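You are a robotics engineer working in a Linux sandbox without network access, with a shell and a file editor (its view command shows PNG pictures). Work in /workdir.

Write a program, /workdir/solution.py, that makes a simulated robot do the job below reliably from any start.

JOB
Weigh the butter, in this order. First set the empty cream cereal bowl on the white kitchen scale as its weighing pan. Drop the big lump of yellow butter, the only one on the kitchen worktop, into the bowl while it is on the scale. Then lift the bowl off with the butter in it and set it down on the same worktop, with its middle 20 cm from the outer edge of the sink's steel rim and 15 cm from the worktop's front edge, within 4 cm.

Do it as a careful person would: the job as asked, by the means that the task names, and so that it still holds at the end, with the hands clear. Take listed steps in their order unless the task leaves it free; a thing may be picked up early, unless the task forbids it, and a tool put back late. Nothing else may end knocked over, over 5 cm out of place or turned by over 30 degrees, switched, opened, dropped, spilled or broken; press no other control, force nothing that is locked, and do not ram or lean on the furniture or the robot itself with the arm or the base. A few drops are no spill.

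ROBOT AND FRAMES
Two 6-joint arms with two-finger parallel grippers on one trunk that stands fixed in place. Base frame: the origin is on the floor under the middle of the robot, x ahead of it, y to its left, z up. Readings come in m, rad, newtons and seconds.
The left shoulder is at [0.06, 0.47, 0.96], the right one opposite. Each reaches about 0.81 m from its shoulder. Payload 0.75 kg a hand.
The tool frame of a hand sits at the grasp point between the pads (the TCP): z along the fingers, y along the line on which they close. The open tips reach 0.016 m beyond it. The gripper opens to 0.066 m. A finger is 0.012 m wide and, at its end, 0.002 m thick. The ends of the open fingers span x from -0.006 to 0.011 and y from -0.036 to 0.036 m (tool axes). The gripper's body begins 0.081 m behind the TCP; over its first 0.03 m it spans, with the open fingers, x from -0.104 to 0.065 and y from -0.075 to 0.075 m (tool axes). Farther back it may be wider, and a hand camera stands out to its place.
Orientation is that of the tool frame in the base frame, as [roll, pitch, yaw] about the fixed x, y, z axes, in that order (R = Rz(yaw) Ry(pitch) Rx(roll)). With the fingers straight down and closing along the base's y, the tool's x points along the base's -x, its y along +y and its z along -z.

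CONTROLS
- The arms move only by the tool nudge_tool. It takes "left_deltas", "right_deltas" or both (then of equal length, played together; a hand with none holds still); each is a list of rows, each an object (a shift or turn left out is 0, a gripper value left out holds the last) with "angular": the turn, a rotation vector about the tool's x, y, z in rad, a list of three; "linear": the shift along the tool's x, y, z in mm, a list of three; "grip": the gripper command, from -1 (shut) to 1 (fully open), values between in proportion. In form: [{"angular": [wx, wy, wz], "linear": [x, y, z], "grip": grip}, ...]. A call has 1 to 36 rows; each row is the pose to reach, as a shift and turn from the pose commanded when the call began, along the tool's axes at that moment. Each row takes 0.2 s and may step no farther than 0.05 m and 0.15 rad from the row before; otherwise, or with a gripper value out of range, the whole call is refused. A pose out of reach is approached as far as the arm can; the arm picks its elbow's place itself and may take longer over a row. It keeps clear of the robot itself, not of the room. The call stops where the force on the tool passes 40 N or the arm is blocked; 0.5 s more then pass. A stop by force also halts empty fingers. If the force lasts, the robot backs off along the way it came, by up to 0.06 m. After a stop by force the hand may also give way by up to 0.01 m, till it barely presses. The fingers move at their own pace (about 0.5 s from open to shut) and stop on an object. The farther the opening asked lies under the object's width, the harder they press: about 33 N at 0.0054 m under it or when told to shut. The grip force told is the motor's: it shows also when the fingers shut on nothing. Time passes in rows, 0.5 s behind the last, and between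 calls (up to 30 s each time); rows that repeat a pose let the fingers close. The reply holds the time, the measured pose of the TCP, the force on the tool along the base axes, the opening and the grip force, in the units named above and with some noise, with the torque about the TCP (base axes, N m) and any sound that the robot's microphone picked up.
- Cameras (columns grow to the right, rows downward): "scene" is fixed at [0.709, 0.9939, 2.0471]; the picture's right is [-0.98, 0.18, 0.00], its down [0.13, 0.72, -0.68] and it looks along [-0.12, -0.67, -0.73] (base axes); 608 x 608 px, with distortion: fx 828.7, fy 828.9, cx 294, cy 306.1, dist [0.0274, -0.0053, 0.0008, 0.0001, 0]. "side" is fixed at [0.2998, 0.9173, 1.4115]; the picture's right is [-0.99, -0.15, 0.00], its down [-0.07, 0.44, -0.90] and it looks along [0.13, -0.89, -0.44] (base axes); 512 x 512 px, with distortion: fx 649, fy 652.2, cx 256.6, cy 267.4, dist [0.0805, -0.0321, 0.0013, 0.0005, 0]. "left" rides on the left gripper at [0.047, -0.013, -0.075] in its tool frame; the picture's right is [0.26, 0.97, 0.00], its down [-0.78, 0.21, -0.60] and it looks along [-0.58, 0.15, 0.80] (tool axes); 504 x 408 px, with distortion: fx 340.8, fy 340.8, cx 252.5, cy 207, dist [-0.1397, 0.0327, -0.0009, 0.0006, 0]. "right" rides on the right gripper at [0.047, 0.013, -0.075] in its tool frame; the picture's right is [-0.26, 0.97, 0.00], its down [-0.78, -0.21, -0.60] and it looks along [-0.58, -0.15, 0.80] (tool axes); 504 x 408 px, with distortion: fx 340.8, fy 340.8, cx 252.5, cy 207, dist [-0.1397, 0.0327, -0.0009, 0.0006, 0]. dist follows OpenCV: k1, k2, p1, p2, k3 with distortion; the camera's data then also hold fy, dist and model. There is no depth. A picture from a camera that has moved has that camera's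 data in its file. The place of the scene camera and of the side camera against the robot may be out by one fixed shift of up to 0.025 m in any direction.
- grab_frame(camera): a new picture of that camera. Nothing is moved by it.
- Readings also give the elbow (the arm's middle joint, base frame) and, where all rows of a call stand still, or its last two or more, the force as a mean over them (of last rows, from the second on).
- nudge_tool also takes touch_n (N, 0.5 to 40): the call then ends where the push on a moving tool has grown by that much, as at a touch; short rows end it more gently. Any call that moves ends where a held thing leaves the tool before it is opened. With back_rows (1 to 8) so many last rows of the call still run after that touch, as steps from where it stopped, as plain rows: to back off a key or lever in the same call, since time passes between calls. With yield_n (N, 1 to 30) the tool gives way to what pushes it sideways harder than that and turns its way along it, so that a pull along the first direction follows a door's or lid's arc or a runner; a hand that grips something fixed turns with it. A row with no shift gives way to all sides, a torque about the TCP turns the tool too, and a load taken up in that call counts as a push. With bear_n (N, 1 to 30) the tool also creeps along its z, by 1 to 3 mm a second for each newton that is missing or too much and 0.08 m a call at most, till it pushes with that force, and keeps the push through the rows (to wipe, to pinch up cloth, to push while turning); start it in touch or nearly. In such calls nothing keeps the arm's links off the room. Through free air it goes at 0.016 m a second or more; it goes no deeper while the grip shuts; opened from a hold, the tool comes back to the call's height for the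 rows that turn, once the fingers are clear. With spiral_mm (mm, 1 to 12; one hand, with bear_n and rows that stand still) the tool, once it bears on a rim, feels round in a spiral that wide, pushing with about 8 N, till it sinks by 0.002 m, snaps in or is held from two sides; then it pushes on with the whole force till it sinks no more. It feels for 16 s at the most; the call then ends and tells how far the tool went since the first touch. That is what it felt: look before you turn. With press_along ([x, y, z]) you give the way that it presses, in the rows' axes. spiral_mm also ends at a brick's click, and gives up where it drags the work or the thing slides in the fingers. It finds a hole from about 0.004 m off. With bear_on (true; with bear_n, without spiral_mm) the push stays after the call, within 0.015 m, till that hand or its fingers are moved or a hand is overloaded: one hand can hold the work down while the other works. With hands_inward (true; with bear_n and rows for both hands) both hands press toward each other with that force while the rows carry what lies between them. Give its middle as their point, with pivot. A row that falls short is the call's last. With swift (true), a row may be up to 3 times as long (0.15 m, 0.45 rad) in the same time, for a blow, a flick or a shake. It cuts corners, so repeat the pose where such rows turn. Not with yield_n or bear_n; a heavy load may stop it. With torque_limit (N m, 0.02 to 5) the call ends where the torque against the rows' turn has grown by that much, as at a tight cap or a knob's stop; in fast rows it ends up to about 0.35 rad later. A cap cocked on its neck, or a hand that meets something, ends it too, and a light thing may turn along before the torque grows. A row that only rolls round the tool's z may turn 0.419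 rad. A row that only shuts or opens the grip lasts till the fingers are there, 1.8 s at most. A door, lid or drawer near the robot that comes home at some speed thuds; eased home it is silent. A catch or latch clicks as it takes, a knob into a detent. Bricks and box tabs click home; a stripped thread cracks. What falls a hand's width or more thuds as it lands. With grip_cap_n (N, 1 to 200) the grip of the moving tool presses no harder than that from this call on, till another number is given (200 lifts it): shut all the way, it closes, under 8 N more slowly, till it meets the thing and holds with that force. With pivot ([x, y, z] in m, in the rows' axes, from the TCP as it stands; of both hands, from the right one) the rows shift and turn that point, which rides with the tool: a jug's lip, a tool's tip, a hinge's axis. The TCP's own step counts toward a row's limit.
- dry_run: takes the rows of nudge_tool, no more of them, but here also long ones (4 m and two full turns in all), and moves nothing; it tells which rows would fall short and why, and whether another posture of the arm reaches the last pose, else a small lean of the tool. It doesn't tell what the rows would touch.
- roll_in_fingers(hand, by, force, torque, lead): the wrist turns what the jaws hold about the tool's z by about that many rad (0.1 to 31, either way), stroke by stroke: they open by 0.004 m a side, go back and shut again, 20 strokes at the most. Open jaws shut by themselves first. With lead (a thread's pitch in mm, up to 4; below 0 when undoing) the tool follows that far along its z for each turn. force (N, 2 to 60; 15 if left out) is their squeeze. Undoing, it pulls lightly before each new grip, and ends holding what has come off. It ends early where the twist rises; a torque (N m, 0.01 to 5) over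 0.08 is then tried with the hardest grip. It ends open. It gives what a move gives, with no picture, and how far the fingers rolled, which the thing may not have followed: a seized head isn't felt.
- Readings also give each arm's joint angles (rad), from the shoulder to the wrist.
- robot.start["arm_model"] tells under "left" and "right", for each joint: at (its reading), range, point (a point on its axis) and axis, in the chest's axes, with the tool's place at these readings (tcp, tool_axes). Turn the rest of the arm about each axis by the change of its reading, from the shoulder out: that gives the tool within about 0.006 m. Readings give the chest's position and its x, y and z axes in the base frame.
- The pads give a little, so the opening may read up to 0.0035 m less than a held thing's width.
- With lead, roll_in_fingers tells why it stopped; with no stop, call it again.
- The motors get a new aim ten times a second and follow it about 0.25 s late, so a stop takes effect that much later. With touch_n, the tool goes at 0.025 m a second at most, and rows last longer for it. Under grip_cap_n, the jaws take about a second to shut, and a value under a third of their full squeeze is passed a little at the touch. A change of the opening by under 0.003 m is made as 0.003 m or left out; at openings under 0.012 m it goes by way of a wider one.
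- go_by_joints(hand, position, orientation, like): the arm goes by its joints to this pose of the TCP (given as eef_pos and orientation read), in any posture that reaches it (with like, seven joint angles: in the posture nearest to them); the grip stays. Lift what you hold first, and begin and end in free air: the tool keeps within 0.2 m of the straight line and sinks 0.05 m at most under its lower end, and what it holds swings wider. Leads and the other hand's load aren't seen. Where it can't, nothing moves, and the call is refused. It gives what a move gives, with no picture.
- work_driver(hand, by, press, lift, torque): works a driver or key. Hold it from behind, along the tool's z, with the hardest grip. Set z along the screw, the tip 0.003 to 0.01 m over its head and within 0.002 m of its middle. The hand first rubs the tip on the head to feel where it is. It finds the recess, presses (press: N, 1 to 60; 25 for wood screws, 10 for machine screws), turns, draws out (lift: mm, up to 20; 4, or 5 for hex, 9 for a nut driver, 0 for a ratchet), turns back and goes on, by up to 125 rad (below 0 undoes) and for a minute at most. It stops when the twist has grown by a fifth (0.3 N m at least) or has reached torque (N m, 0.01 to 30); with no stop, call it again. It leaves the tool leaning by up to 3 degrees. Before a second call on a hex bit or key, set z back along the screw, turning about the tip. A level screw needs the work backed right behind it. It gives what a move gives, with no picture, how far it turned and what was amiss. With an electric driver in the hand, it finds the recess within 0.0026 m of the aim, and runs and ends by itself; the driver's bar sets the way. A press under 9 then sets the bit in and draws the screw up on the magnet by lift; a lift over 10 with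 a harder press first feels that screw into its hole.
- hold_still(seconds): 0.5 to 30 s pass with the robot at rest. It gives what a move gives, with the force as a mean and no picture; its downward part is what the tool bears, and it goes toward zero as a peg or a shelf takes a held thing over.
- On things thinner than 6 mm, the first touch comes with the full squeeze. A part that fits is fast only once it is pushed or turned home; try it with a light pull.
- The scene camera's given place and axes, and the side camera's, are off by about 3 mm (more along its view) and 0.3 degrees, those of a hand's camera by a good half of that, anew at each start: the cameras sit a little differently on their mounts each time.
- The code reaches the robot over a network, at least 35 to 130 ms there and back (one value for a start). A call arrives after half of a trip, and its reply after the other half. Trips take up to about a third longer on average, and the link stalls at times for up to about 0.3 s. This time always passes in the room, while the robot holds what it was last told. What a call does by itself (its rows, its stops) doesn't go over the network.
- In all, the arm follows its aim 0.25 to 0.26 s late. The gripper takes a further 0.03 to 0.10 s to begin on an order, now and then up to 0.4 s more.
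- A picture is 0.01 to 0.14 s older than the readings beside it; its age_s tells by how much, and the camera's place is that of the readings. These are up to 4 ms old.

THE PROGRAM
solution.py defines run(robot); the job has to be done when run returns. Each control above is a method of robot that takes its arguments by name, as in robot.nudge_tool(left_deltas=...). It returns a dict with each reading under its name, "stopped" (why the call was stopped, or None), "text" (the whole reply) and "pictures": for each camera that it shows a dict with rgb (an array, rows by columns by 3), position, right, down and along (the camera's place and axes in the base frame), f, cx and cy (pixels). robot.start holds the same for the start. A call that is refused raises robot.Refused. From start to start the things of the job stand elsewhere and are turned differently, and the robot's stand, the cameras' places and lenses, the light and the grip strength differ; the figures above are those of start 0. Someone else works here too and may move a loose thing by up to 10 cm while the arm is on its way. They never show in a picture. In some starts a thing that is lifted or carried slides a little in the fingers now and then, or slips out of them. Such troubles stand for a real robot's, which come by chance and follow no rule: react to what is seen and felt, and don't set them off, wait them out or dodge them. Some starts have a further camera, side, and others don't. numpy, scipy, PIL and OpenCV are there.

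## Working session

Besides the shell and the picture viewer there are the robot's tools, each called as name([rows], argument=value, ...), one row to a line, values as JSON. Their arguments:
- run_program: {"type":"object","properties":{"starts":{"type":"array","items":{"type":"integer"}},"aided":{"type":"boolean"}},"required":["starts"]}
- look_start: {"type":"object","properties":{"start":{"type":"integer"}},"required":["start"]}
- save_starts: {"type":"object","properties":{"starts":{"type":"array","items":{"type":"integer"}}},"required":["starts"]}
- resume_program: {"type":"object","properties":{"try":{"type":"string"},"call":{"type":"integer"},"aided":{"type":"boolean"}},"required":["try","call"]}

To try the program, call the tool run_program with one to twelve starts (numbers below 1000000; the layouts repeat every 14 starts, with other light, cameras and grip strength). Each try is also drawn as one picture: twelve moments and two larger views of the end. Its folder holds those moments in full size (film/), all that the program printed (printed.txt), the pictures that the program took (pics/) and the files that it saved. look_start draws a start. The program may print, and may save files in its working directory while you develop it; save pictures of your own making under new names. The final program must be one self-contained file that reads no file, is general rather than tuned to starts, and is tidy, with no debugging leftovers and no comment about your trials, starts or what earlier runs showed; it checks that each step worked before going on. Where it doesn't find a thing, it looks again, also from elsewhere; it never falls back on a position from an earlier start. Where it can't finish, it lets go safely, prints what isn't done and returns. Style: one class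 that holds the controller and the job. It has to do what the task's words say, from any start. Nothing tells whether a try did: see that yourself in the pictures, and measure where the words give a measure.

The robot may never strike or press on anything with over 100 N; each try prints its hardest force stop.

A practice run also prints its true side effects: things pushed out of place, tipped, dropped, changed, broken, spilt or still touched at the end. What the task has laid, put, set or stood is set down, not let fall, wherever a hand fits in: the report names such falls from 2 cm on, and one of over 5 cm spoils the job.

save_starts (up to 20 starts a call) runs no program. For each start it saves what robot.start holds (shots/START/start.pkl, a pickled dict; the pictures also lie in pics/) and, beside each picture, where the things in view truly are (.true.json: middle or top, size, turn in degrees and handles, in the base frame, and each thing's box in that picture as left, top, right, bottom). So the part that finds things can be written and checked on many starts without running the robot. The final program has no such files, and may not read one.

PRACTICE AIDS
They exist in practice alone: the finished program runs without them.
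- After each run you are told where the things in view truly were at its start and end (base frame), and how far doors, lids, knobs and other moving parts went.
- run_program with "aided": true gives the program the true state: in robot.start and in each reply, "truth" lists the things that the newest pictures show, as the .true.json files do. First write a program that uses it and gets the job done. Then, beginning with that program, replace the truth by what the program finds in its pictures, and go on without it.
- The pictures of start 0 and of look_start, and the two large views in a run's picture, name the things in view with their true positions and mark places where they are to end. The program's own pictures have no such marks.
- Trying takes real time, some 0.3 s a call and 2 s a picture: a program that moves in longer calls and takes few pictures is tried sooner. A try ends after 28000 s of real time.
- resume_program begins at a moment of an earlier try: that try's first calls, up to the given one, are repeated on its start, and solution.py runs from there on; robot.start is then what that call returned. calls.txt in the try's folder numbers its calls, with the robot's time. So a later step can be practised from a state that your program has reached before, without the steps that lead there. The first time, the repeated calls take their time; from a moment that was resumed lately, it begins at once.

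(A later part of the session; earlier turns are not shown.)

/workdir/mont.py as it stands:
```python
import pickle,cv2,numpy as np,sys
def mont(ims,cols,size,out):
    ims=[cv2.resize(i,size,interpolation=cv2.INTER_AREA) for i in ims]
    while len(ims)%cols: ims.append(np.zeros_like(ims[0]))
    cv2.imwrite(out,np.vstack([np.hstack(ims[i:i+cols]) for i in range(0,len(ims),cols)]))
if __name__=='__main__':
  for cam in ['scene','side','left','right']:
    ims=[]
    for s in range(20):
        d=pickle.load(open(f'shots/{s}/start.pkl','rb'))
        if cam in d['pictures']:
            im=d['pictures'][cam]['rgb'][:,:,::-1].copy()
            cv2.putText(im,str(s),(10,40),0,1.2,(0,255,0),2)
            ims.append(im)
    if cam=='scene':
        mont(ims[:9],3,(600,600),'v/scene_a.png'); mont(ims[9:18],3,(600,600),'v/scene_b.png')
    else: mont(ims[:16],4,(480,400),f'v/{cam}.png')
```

View /workdir/v/side.png

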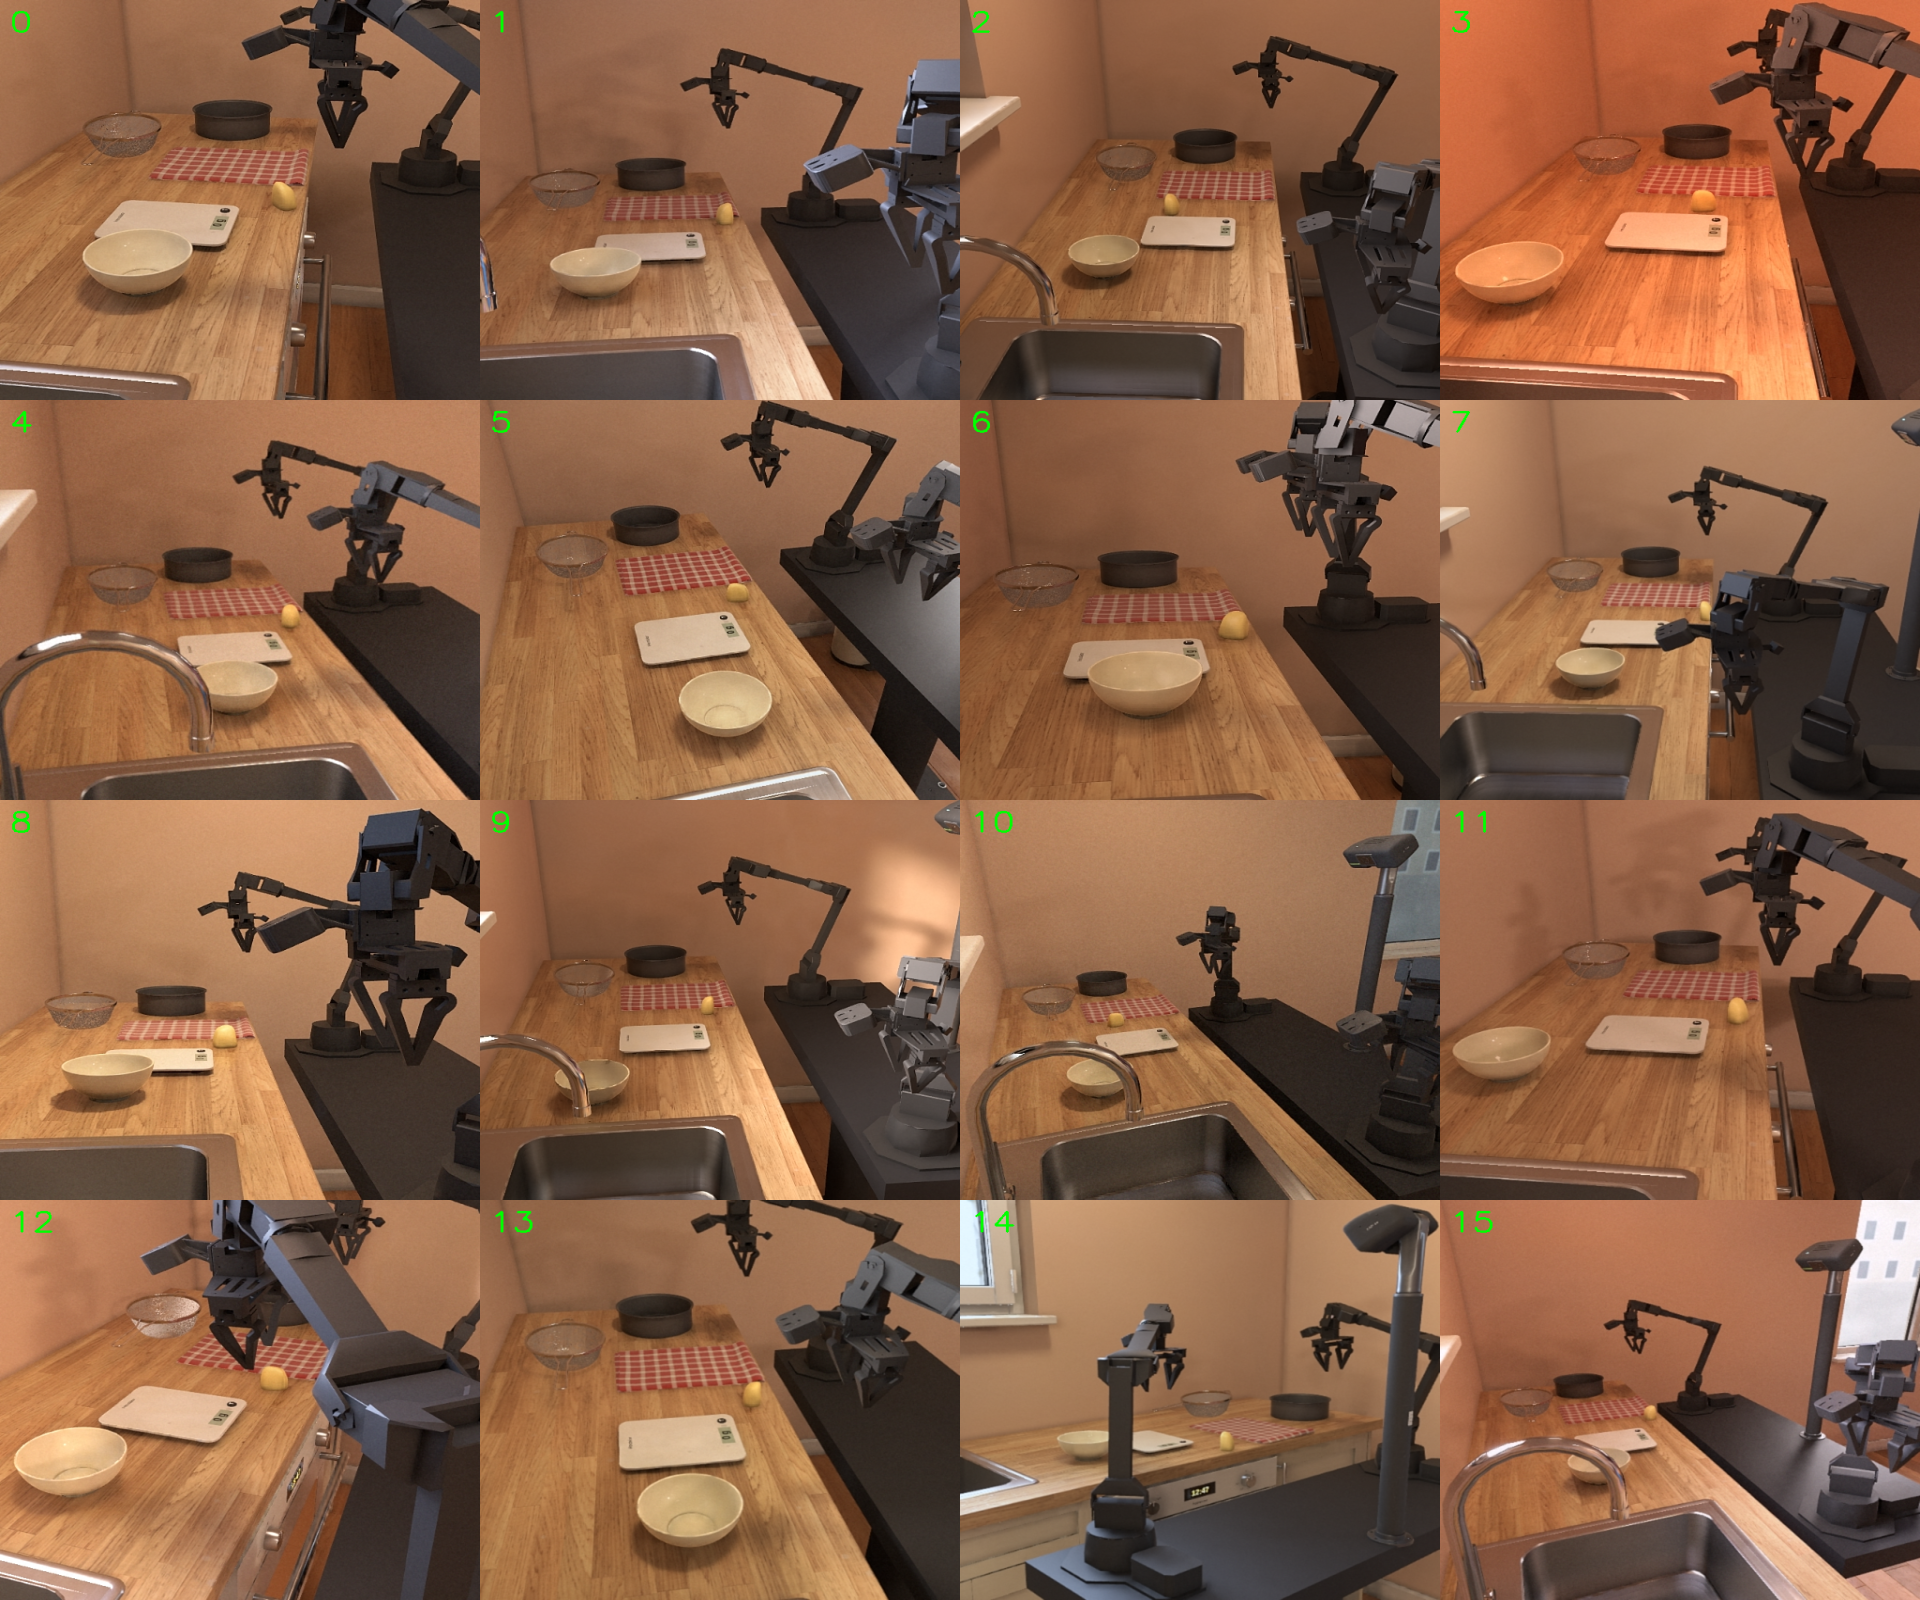

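View /workdir/v/left.png

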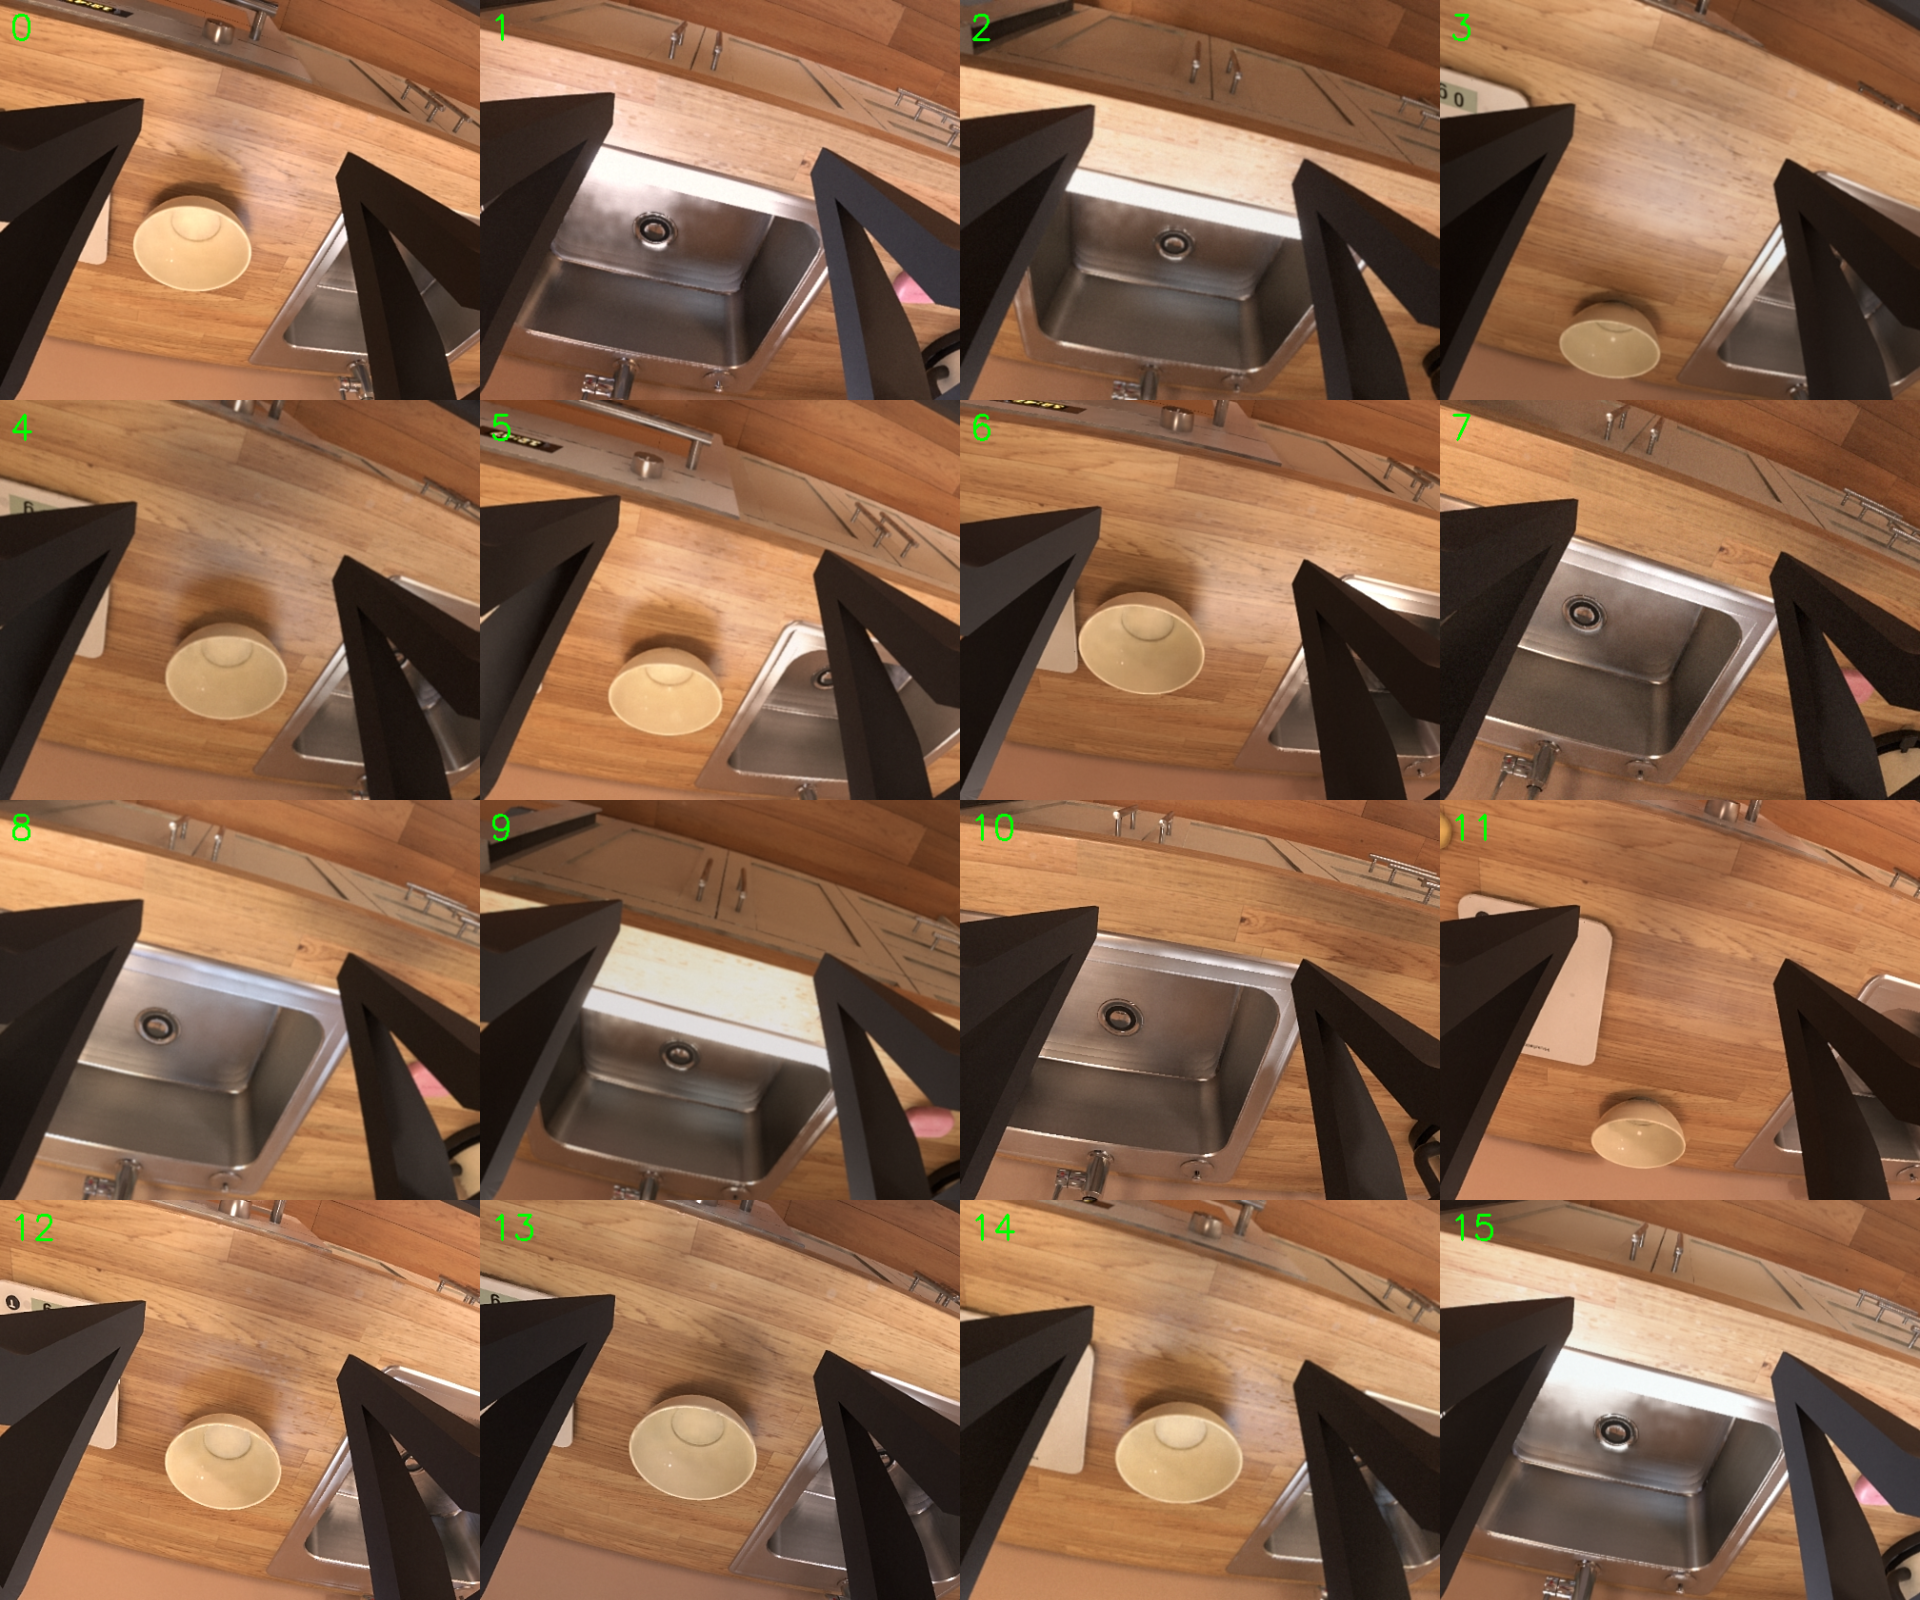

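```bash
cd /workdir; cat > solution.py <<'E'
import numpy as np, pickle
from scipy.spatial.transform import Rotation as Rot
Z=np.array([0,0,1.])
SH={'left':np.array([.06,.47,.96]),'right':np.array([.06,-.47,.96])}
def run(robot):
    log=[]; last=dict(robot.start)
    T={t['name']:t for t in robot.start['truth']} if isinstance(robot.start['truth'],list) else {t['name']:t for t in robot.start['truth']['things']}
    cmd={h:(np.array(last[h+'_eef_pos']),Rot.from_euler('xyz',last[h+'_orientation'])) for h in SH}
    def move(h,p,R,grip=None,tag=''):
        p0,R0=cmd[h]
        d=R0.inv().apply(p-p0); w=(R0.inv()*R).as_rotvec()
        n=int(max(np.linalg.norm(d)/.035,np.linalg.norm(w)/.13))+1
        rows=[dict(linear=list(d*1000*(i+1)/n),angular=list(w*(i+1)/n)) for i in range(n)]
        rows+= [rows[-1]]*2
        if grip is not None: rows=[dict(r,grip=grip) for r in rows]
        r=robot.nudge_tool(**{h+'_deltas':rows}); cmd[h]=(p,R)
        pm=np.array(r[h+'_eef_pos']); Rm=Rot.from_euler('xyz',r[h+'_orientation'])
        print(tag,h,'err mm',np.round((pm-p)*1000,1),'deg',np.round(np.degrees((Rm*R.inv()).as_rotvec()),1),'F',r[h+'_wrist_force'],r['stopped'],list(r.get('pictures',{})),r['time'])
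        return r
    def shot(c,tag):
        r=robot.grab_frame(camera=c); log.append((tag,c,r)); return r
    def pose(u,t,roll):
        z=np.sin(t)*u-np.cos(t)*Z; x=-np.cos(t)*u-np.sin(t)*Z; y=np.cross(z,x)
        return Rot.from_matrix(np.c_[x,y,z])*Rot.from_rotvec([0,0,roll])
    b=np.array(T['cereal bowl']['centre']); b[2]=.978
    u=b-SH['left']; u[2]=0; u/=np.linalg.norm(u)
    r=move('left',b-.22*u+.2*Z,pose(u,0,0),tag='look'); print(r['text']); r=shot('left','look'); print(r['text'], list(r))
    move('left',b-.12*u+.14*Z,pose(u,0,0),tag='look2'); shot('left','look2')
    for t in (25,):
        R=pose(u,np.radians(t),0)
        for s in (1,-1):
            Rr=pose(u,np.radians(t),s*np.pi/2)
            if Rr.apply([0,1,0])@u>0: R=Rr; print('roll',s)
        for d in (.18,.12,.07,.04):
            move('left',b-.075*u-d*R.apply(Z),R,tag=f'pre{d}'); shot('left',f'pre{d}')
        shot('scene','pre'); shot('side','pre')
    move('left',b-.25*u+.2*Z,pose(u,0,0),tag='back')
    b=np.array(T['butter piece']['centre'])
    u=b-SH['right']; u[2]=0; u/=np.linalg.norm(u)
    move('right',b-.15*u+.2*Z,pose(u,0,0),tag='blook'); shot('right','blook')
    for roll in (0,1,2,-1,-2):
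        move('right',b+.1*Z,pose(u,0,roll/2),tag=f'b{roll}')
        move('right',b+.1*Z,pose(u,0,roll),tag=f'b{roll}'); shot('right',f'b{roll}')
        move('right',b+.06*Z,pose(u,0,roll),tag=f'bl{roll}'); shot('right',f'bl{roll}')
    print(robot.dry_run(right_deltas=[dict(linear=[-600,0,0])])['text'])
    pickle.dump(log,open('log.pkl','wb'))
E
```

```text
(no output)
```

run_program(starts=[0], aided=true)

```text
start 0: the program ran to its end; ended at 50 s after 43 calls; force stops 0; side effects: none; picture: runs/002_start0/film.png
truly, at the start (base frame, m): cereal bowl middle [0.539, 0.235, 0.944], turned 163.0 degrees; kitchen scale pan top [0.568, 0.03, 0.928], turned -90.0 degrees; butter piece middle [0.365, -0.099, 0.939], turned -145.0 degrees; right kitchen unit worktop top [0.638, -0.197, 0.91], turned -90.0 degrees; tea towel middle [0.5, -0.332, 0.913], its own corners [[0.667, -0.446, 0.911], [0.665, -0.441, 0.913], [0.658, -0.442, 0.914], [0.654, -0.442, 0.916]], 26% lying open; cake tin middle [0.55, -0.63, 0.947], turned 90.0 degrees; oven mode dial middle [0.315, 0.205, 0.806], turned to 0.0 degrees (shut 0.0, open 270.0); kitchen scale tare button middle [0.464, -0.025, 0.929], slid to -0.0 (shut 0.0, open 0.002); kitchen scale middle [0.55, 0.03, 0.919], turned -90.0 degrees
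truly, at the end (base frame, m): cereal bowl middle [0.539, 0.235, 0.944], turned 163.0 degrees; kitchen scale pan top [0.568, 0.03, 0.928], turned -90.0 degrees; butter piece middle [0.428, -0.162, 0.939], turned -149.0 degrees; right kitchen unit worktop top [0.638, -0.197, 0.91], turned -90.0 degrees; kitchen scale tare button middle [0.464, -0.025, 0.929], slid to -0.0 (shut 0.0, open 0.002); oven temperature dial middle [0.315, -0.135, 0.806], turned to 0.0 degrees (shut 0.0, open 260.0); kitchen scale middle [0.55, 0.03, 0.919], turned -90.0 degrees; tea towel middle [0.5, -0.332, 0.913], its own corners [[0.667, -0.446, 0.911], [0.665, -0.441, 0.913], [0.658, -0.442, 0.914], [0.654, -0.442, 0.916]], 26% lying open; oven mode dial middle [0.315, 0.205, 0.806], turned to 0.0 degrees (shut 0.0, open 270.0)
truly, parts that move: oven mode dial turns from 0 (shut) to 270 (open) degrees: 0 at the start, 0 to 0 on the way, 0 at the end; kitchen scale tare button slides from 0 (shut) to 2 (open) mm: -0 at the start, -0 to -0 on the way, -0 at the end; oven temperature dial turns from 0 (shut) to 260 (open) degrees: 0 at the start, 0 to 0 on the way, 0 at the end
ght_opening: 0.0659
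right_grasp_force: 0.1
right_joint angles: [0.0, -0.337, 0.0, 1.583, 0.002, 1.901, -0.002]
right_elbow: [0.017, -0.4699, 1.263]
left joints allow a turn about the tool's z of: [2.967, -2.967]
chest position: [0.0001, -0.0, 0.9599]
chest axes: [[1.0, 0.0, 0.0], [0.0, 1.0, 0.0], [0.0, 0.0, 1.0]]
taken ['stopped', 'text', 'taken', 'truth', 'pictures']
look2 left err mm [-2.6  3.2  0.2] deg [-0.1  0.3  0.1] F [-16.1, 7.8, -10.8] None [] 3.8
roll 1
pre0.18 left err mm [ 2.1 -0.3 -4.2] deg [-0.   0.8  0. ] F [11.2, -6.4, 7.5] None [] 7.5
pre0.12 left err mm [-0.4  1.1  6.4] deg [-0.7 -0.5  0. ] F [1.7, -0.5, 8.2] None [] 9.1
pre0.07 left err mm [-0.5  0.7  5.9] deg [-0.7 -0.5  0. ] F [2.4, -0.5, 7.5] None [] 10.7
pre0.04 left err mm [ 0.  -1.2  4.5] deg [-0.6 -0.4 -0.2] F [2.8, 0.1, 6.6] None [] 12.0
back left err mm [ 2.4 -0.4 -7. ] deg [ 0.2  1.  -0.1] F [-0.5, -0.6, -10.1] None [] 16.0
blook right err mm [-2.3 -2.7 -1. ] deg [-0.7  0.  -0.6] F [-7.6, -11.9, -11.9] None [] 18.7
b0 right err mm [-0.9 -1.6 -2.8] deg [-0.9  0.2 -0.3] F [-14.5, -17.9, -8.9] None [] 21.0
b0 right err mm [-0.7 -1.4 -2.7] deg [-0.8  0.1 -0.4] F [-13.2, -14.7, -8.2] None [] 22.2
bl0 right err mm [ 0.9  0.2 -3.5] deg [-0.8  0.1 -0.3] F [6.2, 8.8, 5.6] None [] 23.8
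b1 right err mm [ 0.6 -1.  -3.1] deg [-0.8 -0.1  0.2] F [-14.8, -17.6, -9.2] None [] 25.8
b1 right err mm [ 0.7 -0.8 -3. ] deg [-0.7 -0.1  0.4] F [-4.9, -5.3, -1.9] None [] 27.6
bl1 right err mm [ 1.2  0.  -6.1] deg [-0.9  0.   0.2] F [8.9, 9.4, 6.9] None [] 29.2
b2 right err mm [ 0.9 -0.6 -4.3] deg [-0.7 -0.1  0. ] F [-13.2, -16.2, -8.8] None [] 30.7
b2 right err mm [ 1.  -0.5 -4.2] deg [-0.7 -0.1  0.3] F [0.5, 0.9, 1.3] None [] 33.4
bl2 right err mm [ 0.5 -0.9 -9.5] deg [-1.3  0.3  0.2] F [10.3, 13.0, 5.2] None [] 34.9
b-1 right err mm [-0.5 -0.9 -4. ] deg [-0.8  0.3 -0.4] F [-12.9, -16.3, -8.4] None [] 40.1
b-1 right err mm [-0.4 -0.7 -3.8] deg [-0.8  0.3 -0.2] F [-9.5, -11.4, -6.0] None [] 41.9
bl-1 right err mm [ 0.8  1.1 -3.9] deg [-0.7  0.2 -0.2] F [6.8, 8.5, 6.4] None [] 43.5
b-2 right err mm [-0.2 -0.8 -4.9] deg [-0.8  0.3 -0.3] F [-13.3, -15.4, -9.1] None [] 45.0
b-2 right err mm [ 0.1 -0.7 -4. ] deg [-0.8  0.2 -0.2] F [-10.7, -11.2, -5.9] None [] 47.6
bl-2 right err mm [ 0.6  0.  -6.3] deg [-1.   0.5 -0.2] F [8.2, 12.1, 5.9] None [] 49.2
right hand would fall short: row 1 (row 1: the arm would meet the robot's body; short by 0.138 m and 0.0 rad; no clear posture reaches the last pose from here)
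```

```bash
cd /workdir; ls runs/002_start0 runs/002_start0/pics | head -70; head -32 runs/002_start0/printed.txt; head -5 runs/002_start0/calls.txt
python3 - <<'E'
import pickle,cv2,numpy as np,glob
from mont import mont
f=glob.glob('runs/002_start0/**/log.pkl',recursive=True); print(f)
L=pickle.load(open(f[0],'rb'))
ims=[]
for tag,c,r in L:
    im=r['pictures'][c]['rgb'][:,:,::-1].copy(); cv2.putText(im,tag,(10,30),0,1,(0,255,0),2); ims.append(im)
print(L[0][2]['taken'], L[0][2]['truth'][:1] if isinstance(L[0][2]['truth'],list) else L[0][2]['truth'].keys())
mont(ims[:16],4,(420,340),'v/a.png')
E
```

```text
runs/002_start0:
calls.txt
film
film.png
log.pkl
pics
printed.txt
solution.py

runs/002_start0/pics:
000_left.json
000_left.png
000_right.json
000_right.png
000_scene.json
000_scene.png
000_side.json
000_side.png
002_left.json
002_left.png
004_left.json
004_left.png
007_left.json
007_left.png
009_left.json
009_left.png
011_left.json
011_left.png
013_left.json
013_left.png
014_scene.json
014_scene.png
015_side.json
015_side.png
019_right.json
019_right.png
022_right.json
022_right.png
025_right.json
025_right.png
028_right.json
028_right.png
031_right.json
031_right.png
034_right.json
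034_right.png
037_right.json
037_right.png
041_right.json
041_right.png
043_right.json
043_right.png
047_right.json
047_right.png
049_right.json
049_right.png
look left err mm [ 2.2 -0.8 -5.1] deg [-0.   0.7  0.2] F [14.0, -7.7, 13.8] None [] 1.8
time: 1.8
left_eef_pos: [0.3437, 0.3311, 1.1729]
left_orientation: [-3.136, -0.011, 2.689]
left_wrist_force: [14.0, -7.7, 13.8]
left_mean force: [13.75, -7.21, 13.44]
left_ft_torque: [0.26, 0.35, 0.06]
left_opening: 0.0659
left_grasp_force: 0.1
left_joint angles: [0.452, -0.07, 0.0, 1.267, 0.005, 1.955, 0.002]
left_elbow: [0.0951, 0.4529, 1.263]
right_eef_pos: [0.3003, -0.4698, 1.1584]
right_orientation: [3.14, -0.007, -3.14]
right_wrist_force: [-1.3, -1.3, -1.7]
right_mean force: [-0.79, -0.95, -1.72]
right_ft_torque: [0.07, -0.26, 0.02]
right_opening: 0.0659
right_grasp_force: 0.1
right_joint angles: [0.0, -0.337, 0.0, 1.583, 0.002, 1.901, -0.002]
right_elbow: [0.017, -0.4699, 1.263]
left joints allow a turn about the tool's z of: [2.967, -2.967]
chest position: [0.0001, -0.0, 0.9599]
chest axes: [[1.0, 0.0, 0.0], [0.0, 1.0, 0.0], [0.0, 0.0, 1.0]]
taken ['stopped', 'text', 'taken', 'truth', 'pictures']
look2 left err mm [-2.6  3.2  0.2] deg [-0.1  0.3  0.1] F [-16.1, 7.8, -10.8] None [] 3.8
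roll 1
pre0.18 left err mm [ 2.1 -0.3 -4.2] deg [-0.   0.8  0. ] F [11.2, -6.4, 7.5] None [] 7.5
pre0.12 left err mm [-0.4  1.1  6.4] deg [-0.7 -0.5  0. ] F [1.7, -0.5, 8.2] None [] 9.1
pre0.07 left err mm [-0.5  0.7  5.9] deg [-0.7 -0.5  0. ] F [2.4, -0.5, 7.5] None [] 10.7
pre0.04 left err mm [ 0.  -1.2  4.5] deg [-0.6 -0.4 -0.2] F [2.8, 0.1, 6.6] None [] 12.0
back left err mm [ 2.4 -0.4 -7. ] deg [ 0.2  1.  -0.1] F [-0.5, -0.6, -10.1] None [] 16.0
blook right err mm [-2.3 -2.7 -1. ] deg [-0.7  0.  -0.6] F [-7.6, -11.9, -11.9] None [] 18.7
1 1.8 s nudge_tool
2 1.9 s grab_frame
3 3.8 s nudge_tool
4 3.9 s grab_frame
5 7.5 s nudge_tool
['runs/002_start0/log.pkl']
 [{'name': 'cereal bowl', 'centre': [0.539, 0.235, 0.944], 'size': [0.15, 0.148, 0.068], 'yaw': 163.0, 'tilt': 0, 'foot_top_z': [0.91, 0.978]}]
```

View /workdir/v/a.png

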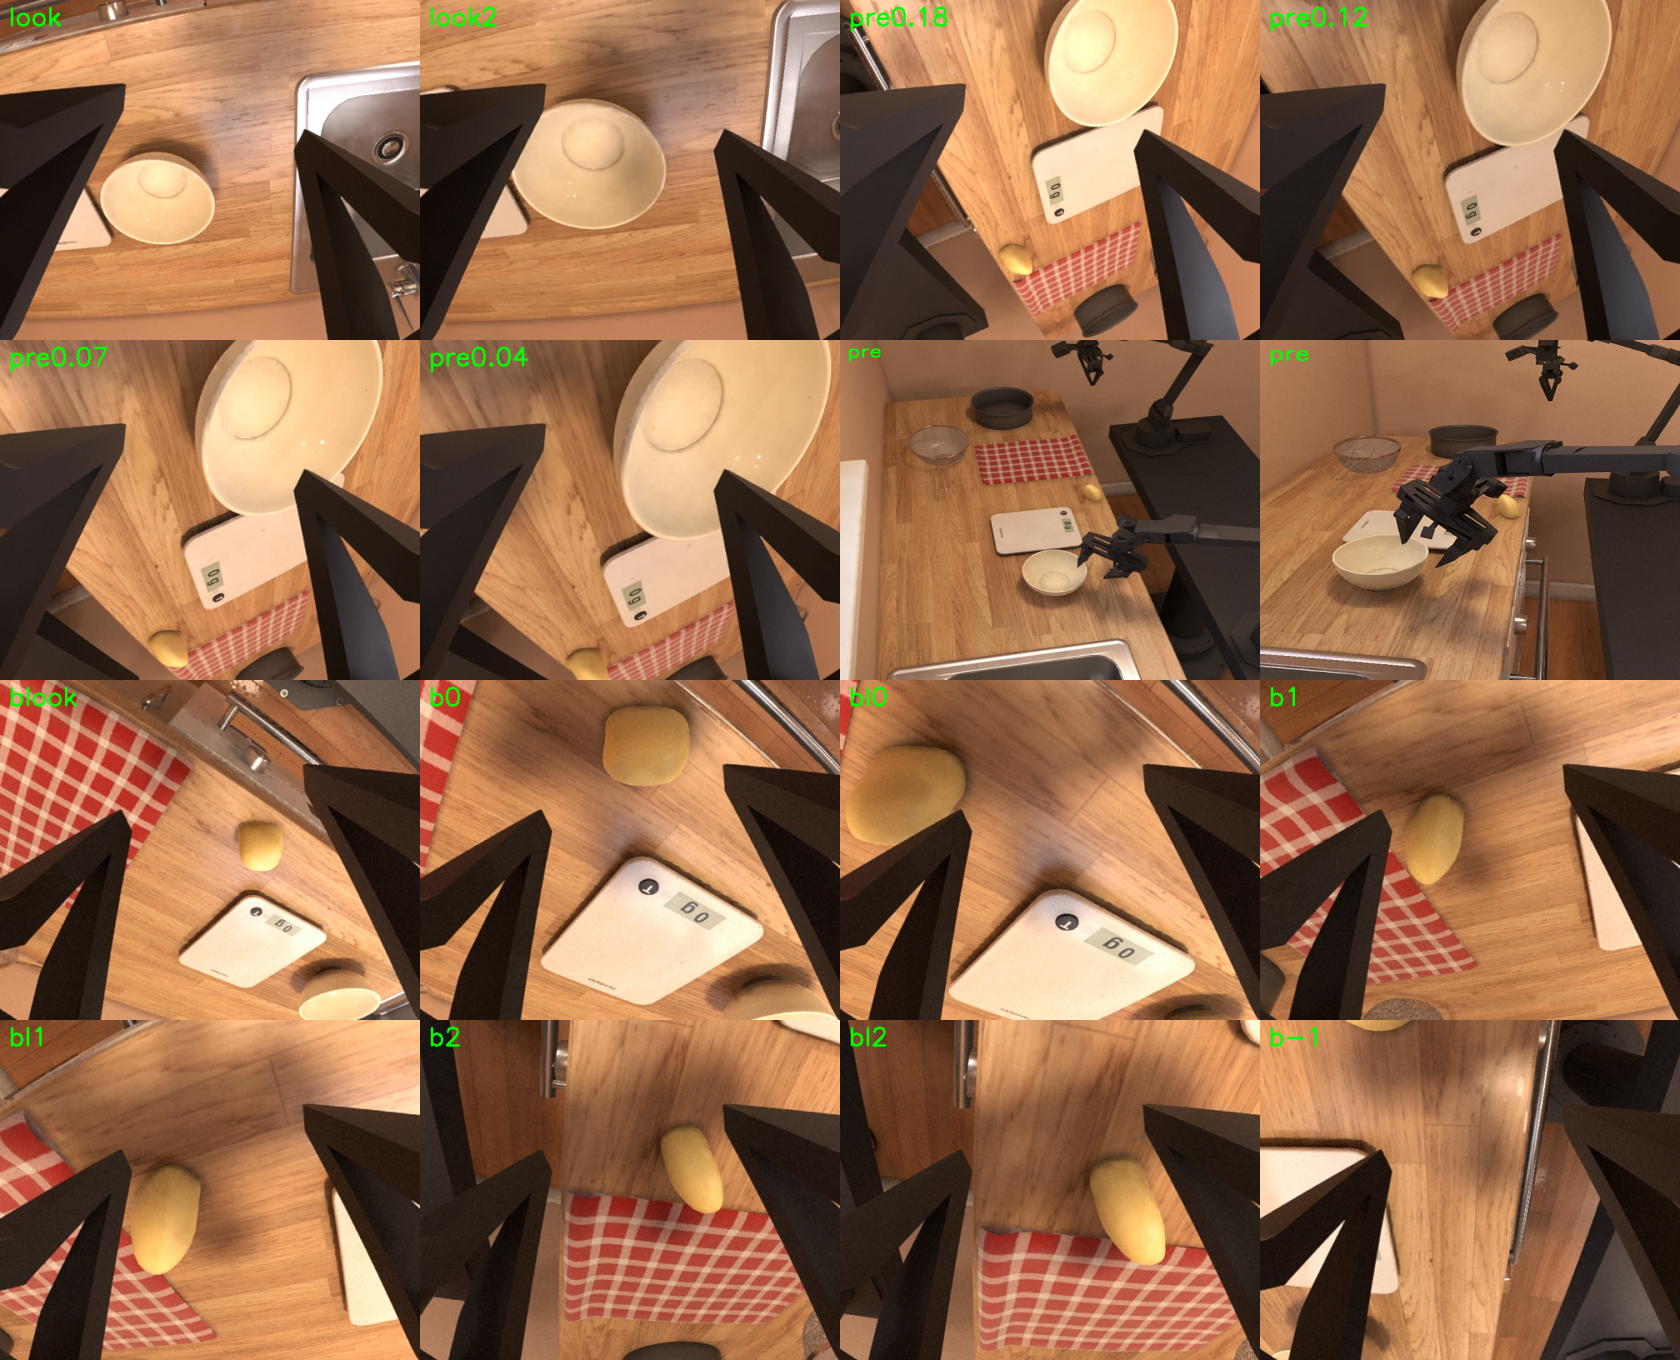

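```bash
cd /workdir; python3 - <<'E'
import pickle,cv2,numpy as np,glob
from mont import mont
L=pickle.load(open('runs/002_start0/log.pkl','rb'))
P=[L[4][2]['pictures']['left'],L[10][2]['pictures']['right']]
for s,c in [(9,'scene'),(10,'scene'),(3,'side')]:
    P.append(pickle.load(open(f'shots/{s}/start.pkl','rb'))['pictures'][c])
ims=[]
for p in P:
    im=cv2.GaussianBlur(p['rgb'].astype(np.float32),(0,0),.8)
    l=np.log(im+8); g=l[...,1]-l[...,0]; b=l[...,2]-l[...,1]
    y=g-.52*b
    f=lambda a,lo,hi: cv2.applyColorMap(np.clip((a-lo)/(hi-lo)*255,0,255).astype(np.uint8),cv2.COLORMAP_TURBO)
    ims+=[p['rgb'][:,:,::-1],f(y,-.3,.25),f(g+b,-1.3,0)]
mont(ims,3,(440,380),'v/a.png')
E
```

```text
(no output)
```

View /workdir/v/a.png

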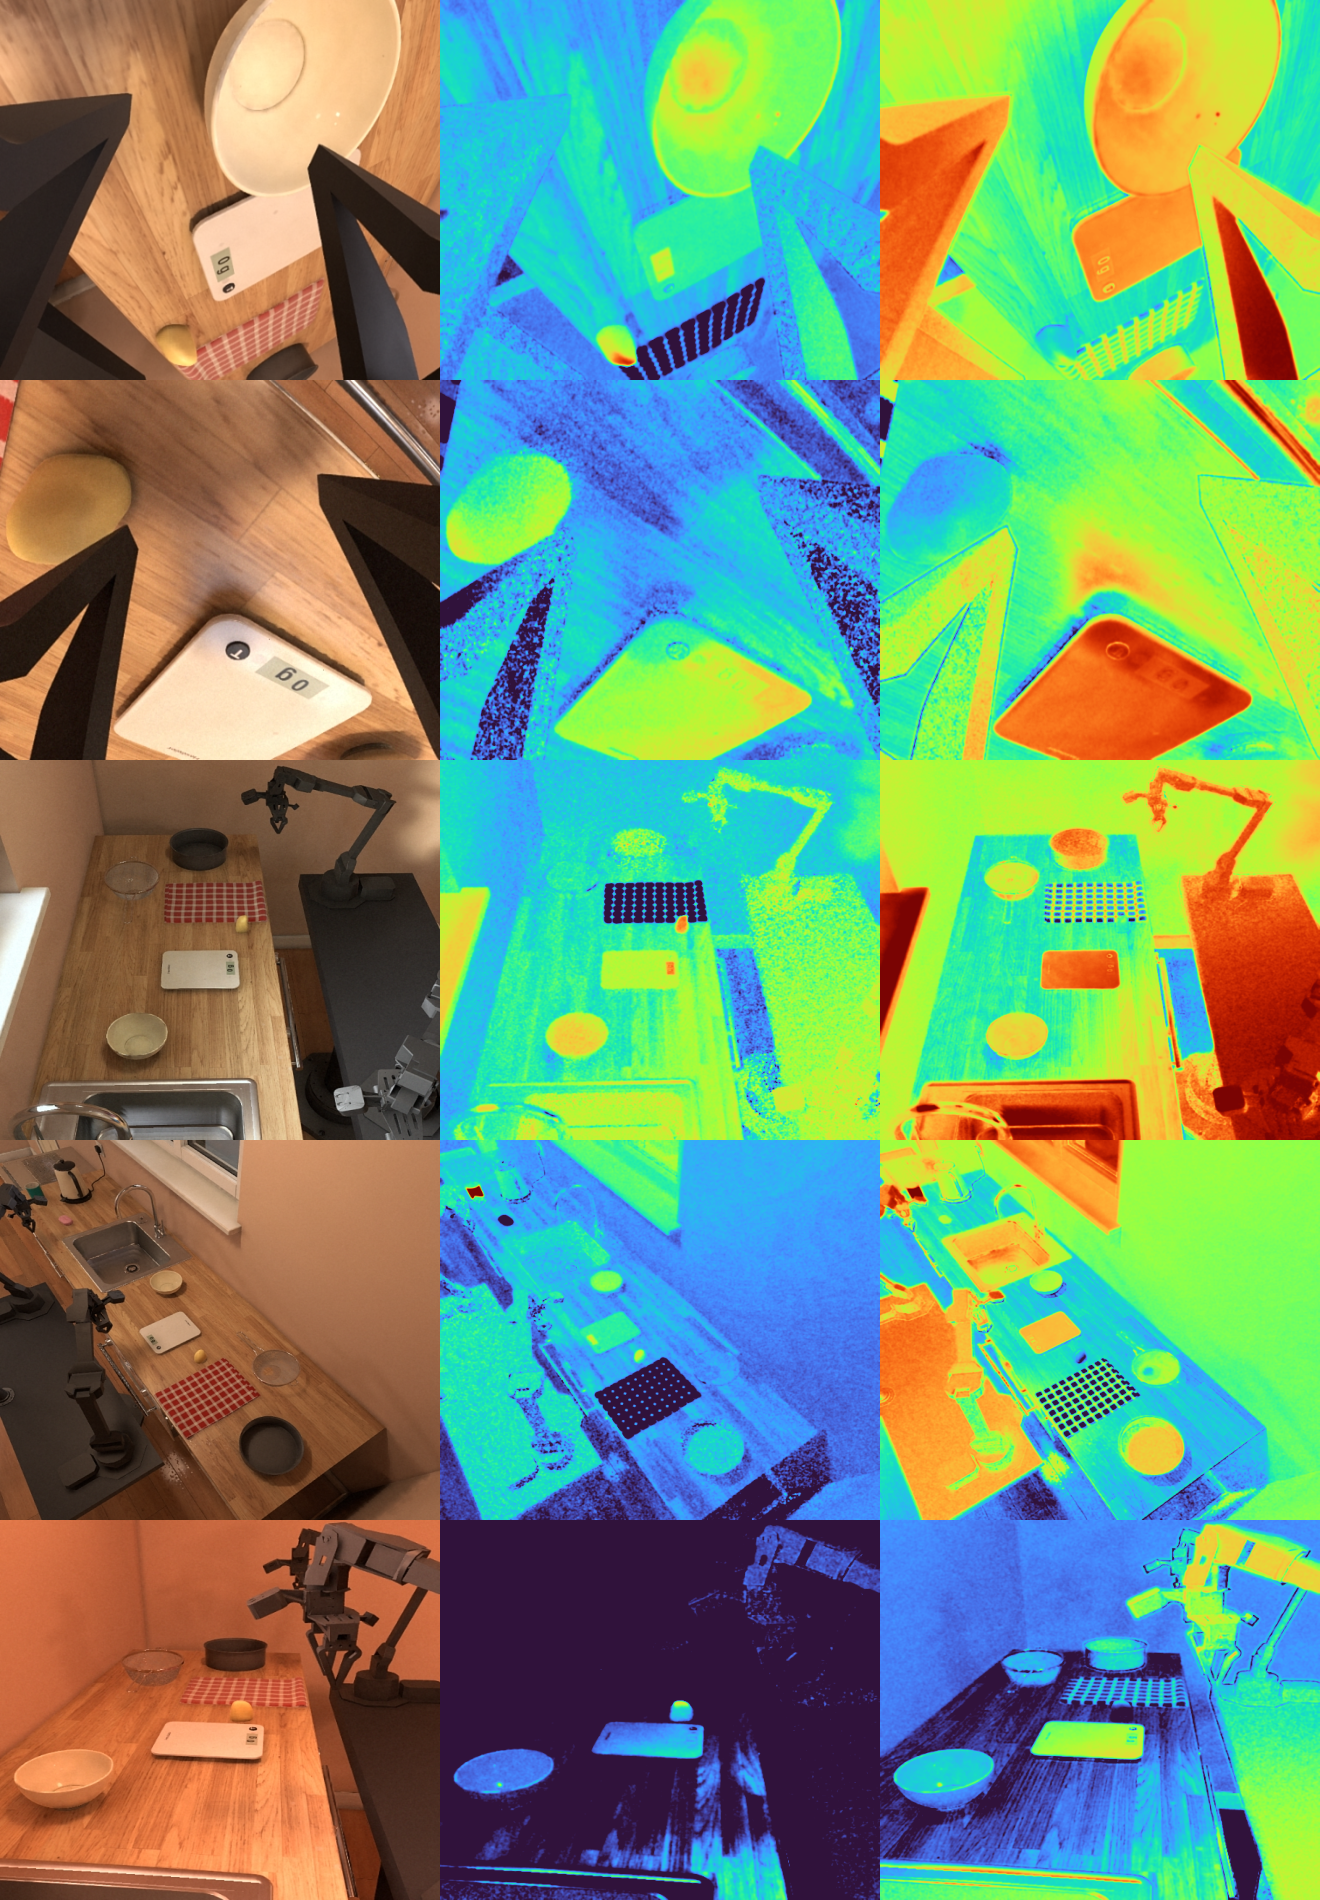

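```bash
cd /workdir; cat > solution.py <<'E'
import numpy as np, pickle
from scipy.spatial.transform import Rotation as Rot
Z=np.array([0,0,1.])
SH={'left':np.array([.06,.47,.96]),'right':np.array([.06,-.47,.96])}
def run(robot):
    log=[]; last=dict(robot.start); T={}
    def upd(r):
        last.update(r)
        for t in r.get('truth',[]): T[t['name']]=t
    upd(robot.start)
    cmd={h:(np.array(last[h+'_eef_pos']),Rot.from_euler('xyz',last[h+'_orientation'])) for h in SH}
    def move(h,p,R,grip=None,tag='',step=.03,**kw):
        p0,R0=cmd[h]
        d=R0.inv().apply(p-p0); w=(R0.inv()*R).as_rotvec()
        n=int(max(np.linalg.norm(d)/step,np.linalg.norm(w)/.13))+1
        rows=[dict(linear=list(d*1000*(i+1)/n),angular=list(w*(i+1)/n)) for i in range(n)]
        rows+= [rows[-1]]*2
        if grip is not None: rows=[dict(r,grip=grip) for r in rows]
        r=robot.nudge_tool(**{h+'_deltas':rows},**kw); cmd[h]=(p,R); upd(r)
        pm=np.array(r[h+'_eef_pos']); Rm=Rot.from_euler('xyz',r[h+'_orientation'])
        print(tag,h,'err',np.round((pm-p)*1000,1),'deg',np.round(np.degrees((Rm*R.inv()).as_rotvec()),1),'F',r.get(h+'_mean force'),r[h+'_opening'],r[h+'_grasp_force'],r['stopped'],r['time'], 'q3',r[h+'_joint angles'][3])
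        if r['stopped']: cmd[h]=(pm,Rm); print(r['text'][:400])
        return r
    def shot(c,tag):
        r=robot.grab_frame(camera=c); upd(r); log.append((tag,c,r,dict(last,pictures=None),dict(T)))
        print('   ',tag,c,[(n,T[n]['centre'],T[n]['tilt']) for n in('cereal bowl','butter piece')]); return r
    def pose(u,t,roll):
        z=np.sin(t)*u-np.cos(t)*Z; x=-np.cos(t)*u-np.sin(t)*Z; y=np.cross(z,x)
        return Rot.from_matrix(np.c_[x,y,z])*Rot.from_rotvec([0,0,roll])
    def rad(h,b):
        u=b-SH[h]; u[2]=0; return u/np.linalg.norm(u)
    pan=np.array(T['kitchen scale pan']['top'])
    def tiltfor(h,p):
        u=rad(h,p)
        for t in range(0,60):
            w=p-.2*pose(u,np.radians(t),0).apply(Z)-SH[h]
            if np.linalg.norm(w)<.598: break
        return t
    def bowl_to(dst):
        t=max(27,tiltfor('left',dst+.085*Z-.068*rad('left',dst)))
        def g(foot):
            u=rad('left',foot); return foot-.066*u+.05*Z, pose(u,np.radians(t),np.pi/2)
        def foot():
            b=np.array(T['cereal bowl']['centre']); return b-.034*Z
        print('tilt',t)
        for d in (.13,.07,.04,.04,0):
            p,R=g(foot()); move('left',p-d*R.apply(Z),R,grip=.5,tag=f'pre{d}'); shot('left',f'pre{d}')
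        move('left',p,R,grip=-1,tag='shut',grip_cap_n=200); move('left',p,R,tag='shut'); shot('left','shut')
        z=max(p[2]-.05,dst[2])+.035
        f=foot(); f[2]=z
        move('left',*g(np.r_[(p+.066*rad('left',p))[:2],z]),tag='lift',step=.01); shot('left','lift'); shot('scene','lift')
        move('left',*g(np.r_[dst[:2],z]),tag='carry',step=.02); shot('left','carry'); shot('scene','carry')
        for dz in (.015,.005,0,-.005,-.01):
            p,R=g(dst+dz*Z); move('left',p,R,tag=f'down{dz}',step=.005); shot('left',f'down{dz}')
        move('left',p,R,grip=.5,tag='open'); shot('left','open')
        move('left',p-.12*R.apply(Z),R,tag='back'); shot('left','back')
        h=np.array([.33,.3,1.16]); move('left',h,pose(rad('left',h),0,0),grip=1,tag='home'); shot('left','home'); shot('scene','home')
    bowl_to(pan)
    h='right'
    def bg():
        b=np.array(T['butter piece']['centre']); u=rad(h,b)
        t=tiltfor(h,b+.05*Z); R=pose(u,np.radians(t),0)
        a=np.radians(T['butter piece']['yaw']); n=np.array([np.cos(a),np.sin(a),0]); n=R.inv().apply(n)
        roll=(np.arctan2(n[1],n[0])-np.pi/2+np.pi/2)%np.pi-np.pi/2
        return b,R*Rot.from_rotvec([0,0,roll])
    b,R=bg(); u=rad(h,b); move(h,b-.12*u+.16*Z,pose(u,0,0),tag='blook'); shot(h,'blook')
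    for d in (.12,.08,.06,.06,.04,.0):
        b,R=bg(); move(h,b+.003*Z-d*R.apply(Z),R,tag=f'b{d}'); shot(h,f'b{d}')
    move(h,b+.003*Z,R,grip=-1,tag='shut',grip_cap_n=6); move(h,b+.003*Z,R,tag='shut'); shot(h,'bshut')
    move(h,b+.003*Z-.1*R.apply(Z),R,tag='lift',step=.015); shot(h,'blift')
    c=np.array(T['cereal bowl']['centre'])+.034*Z; u=rad(h,c); c=c-.01*u
    t=tiltfor(h,c+.05*Z); print('tilt',t); R=pose(u,np.radians(t),0)
    move(h,c+.06*Z-.08*u,R,tag='near',step=.02); shot(h,'near')
    move(h,c+.05*Z,R,tag='over',step=.02); shot(h,'over'); shot('scene','over')
    move(h,c-.005*Z,R,tag='in',step=.01); shot(h,'in'); shot('scene','in')
    move(h,c-.005*Z,R,grip=.8,tag='open'); shot(h,'bopen')
    move(h,c+.06*Z-.06*u,R,tag='out',step=.02); shot(h,'out')
    p=np.array([.3,-.35,1.16]); move(h,p,pose(rad(h,p),0,0),tag='home',grip=1); shot('scene','home')
    bowl_to(np.array([pan[0]-.088,pan[1]+.2,.91]))
    pickle.dump(log,open('log.pkl','wb'))
E
```

```text
(no output)
```

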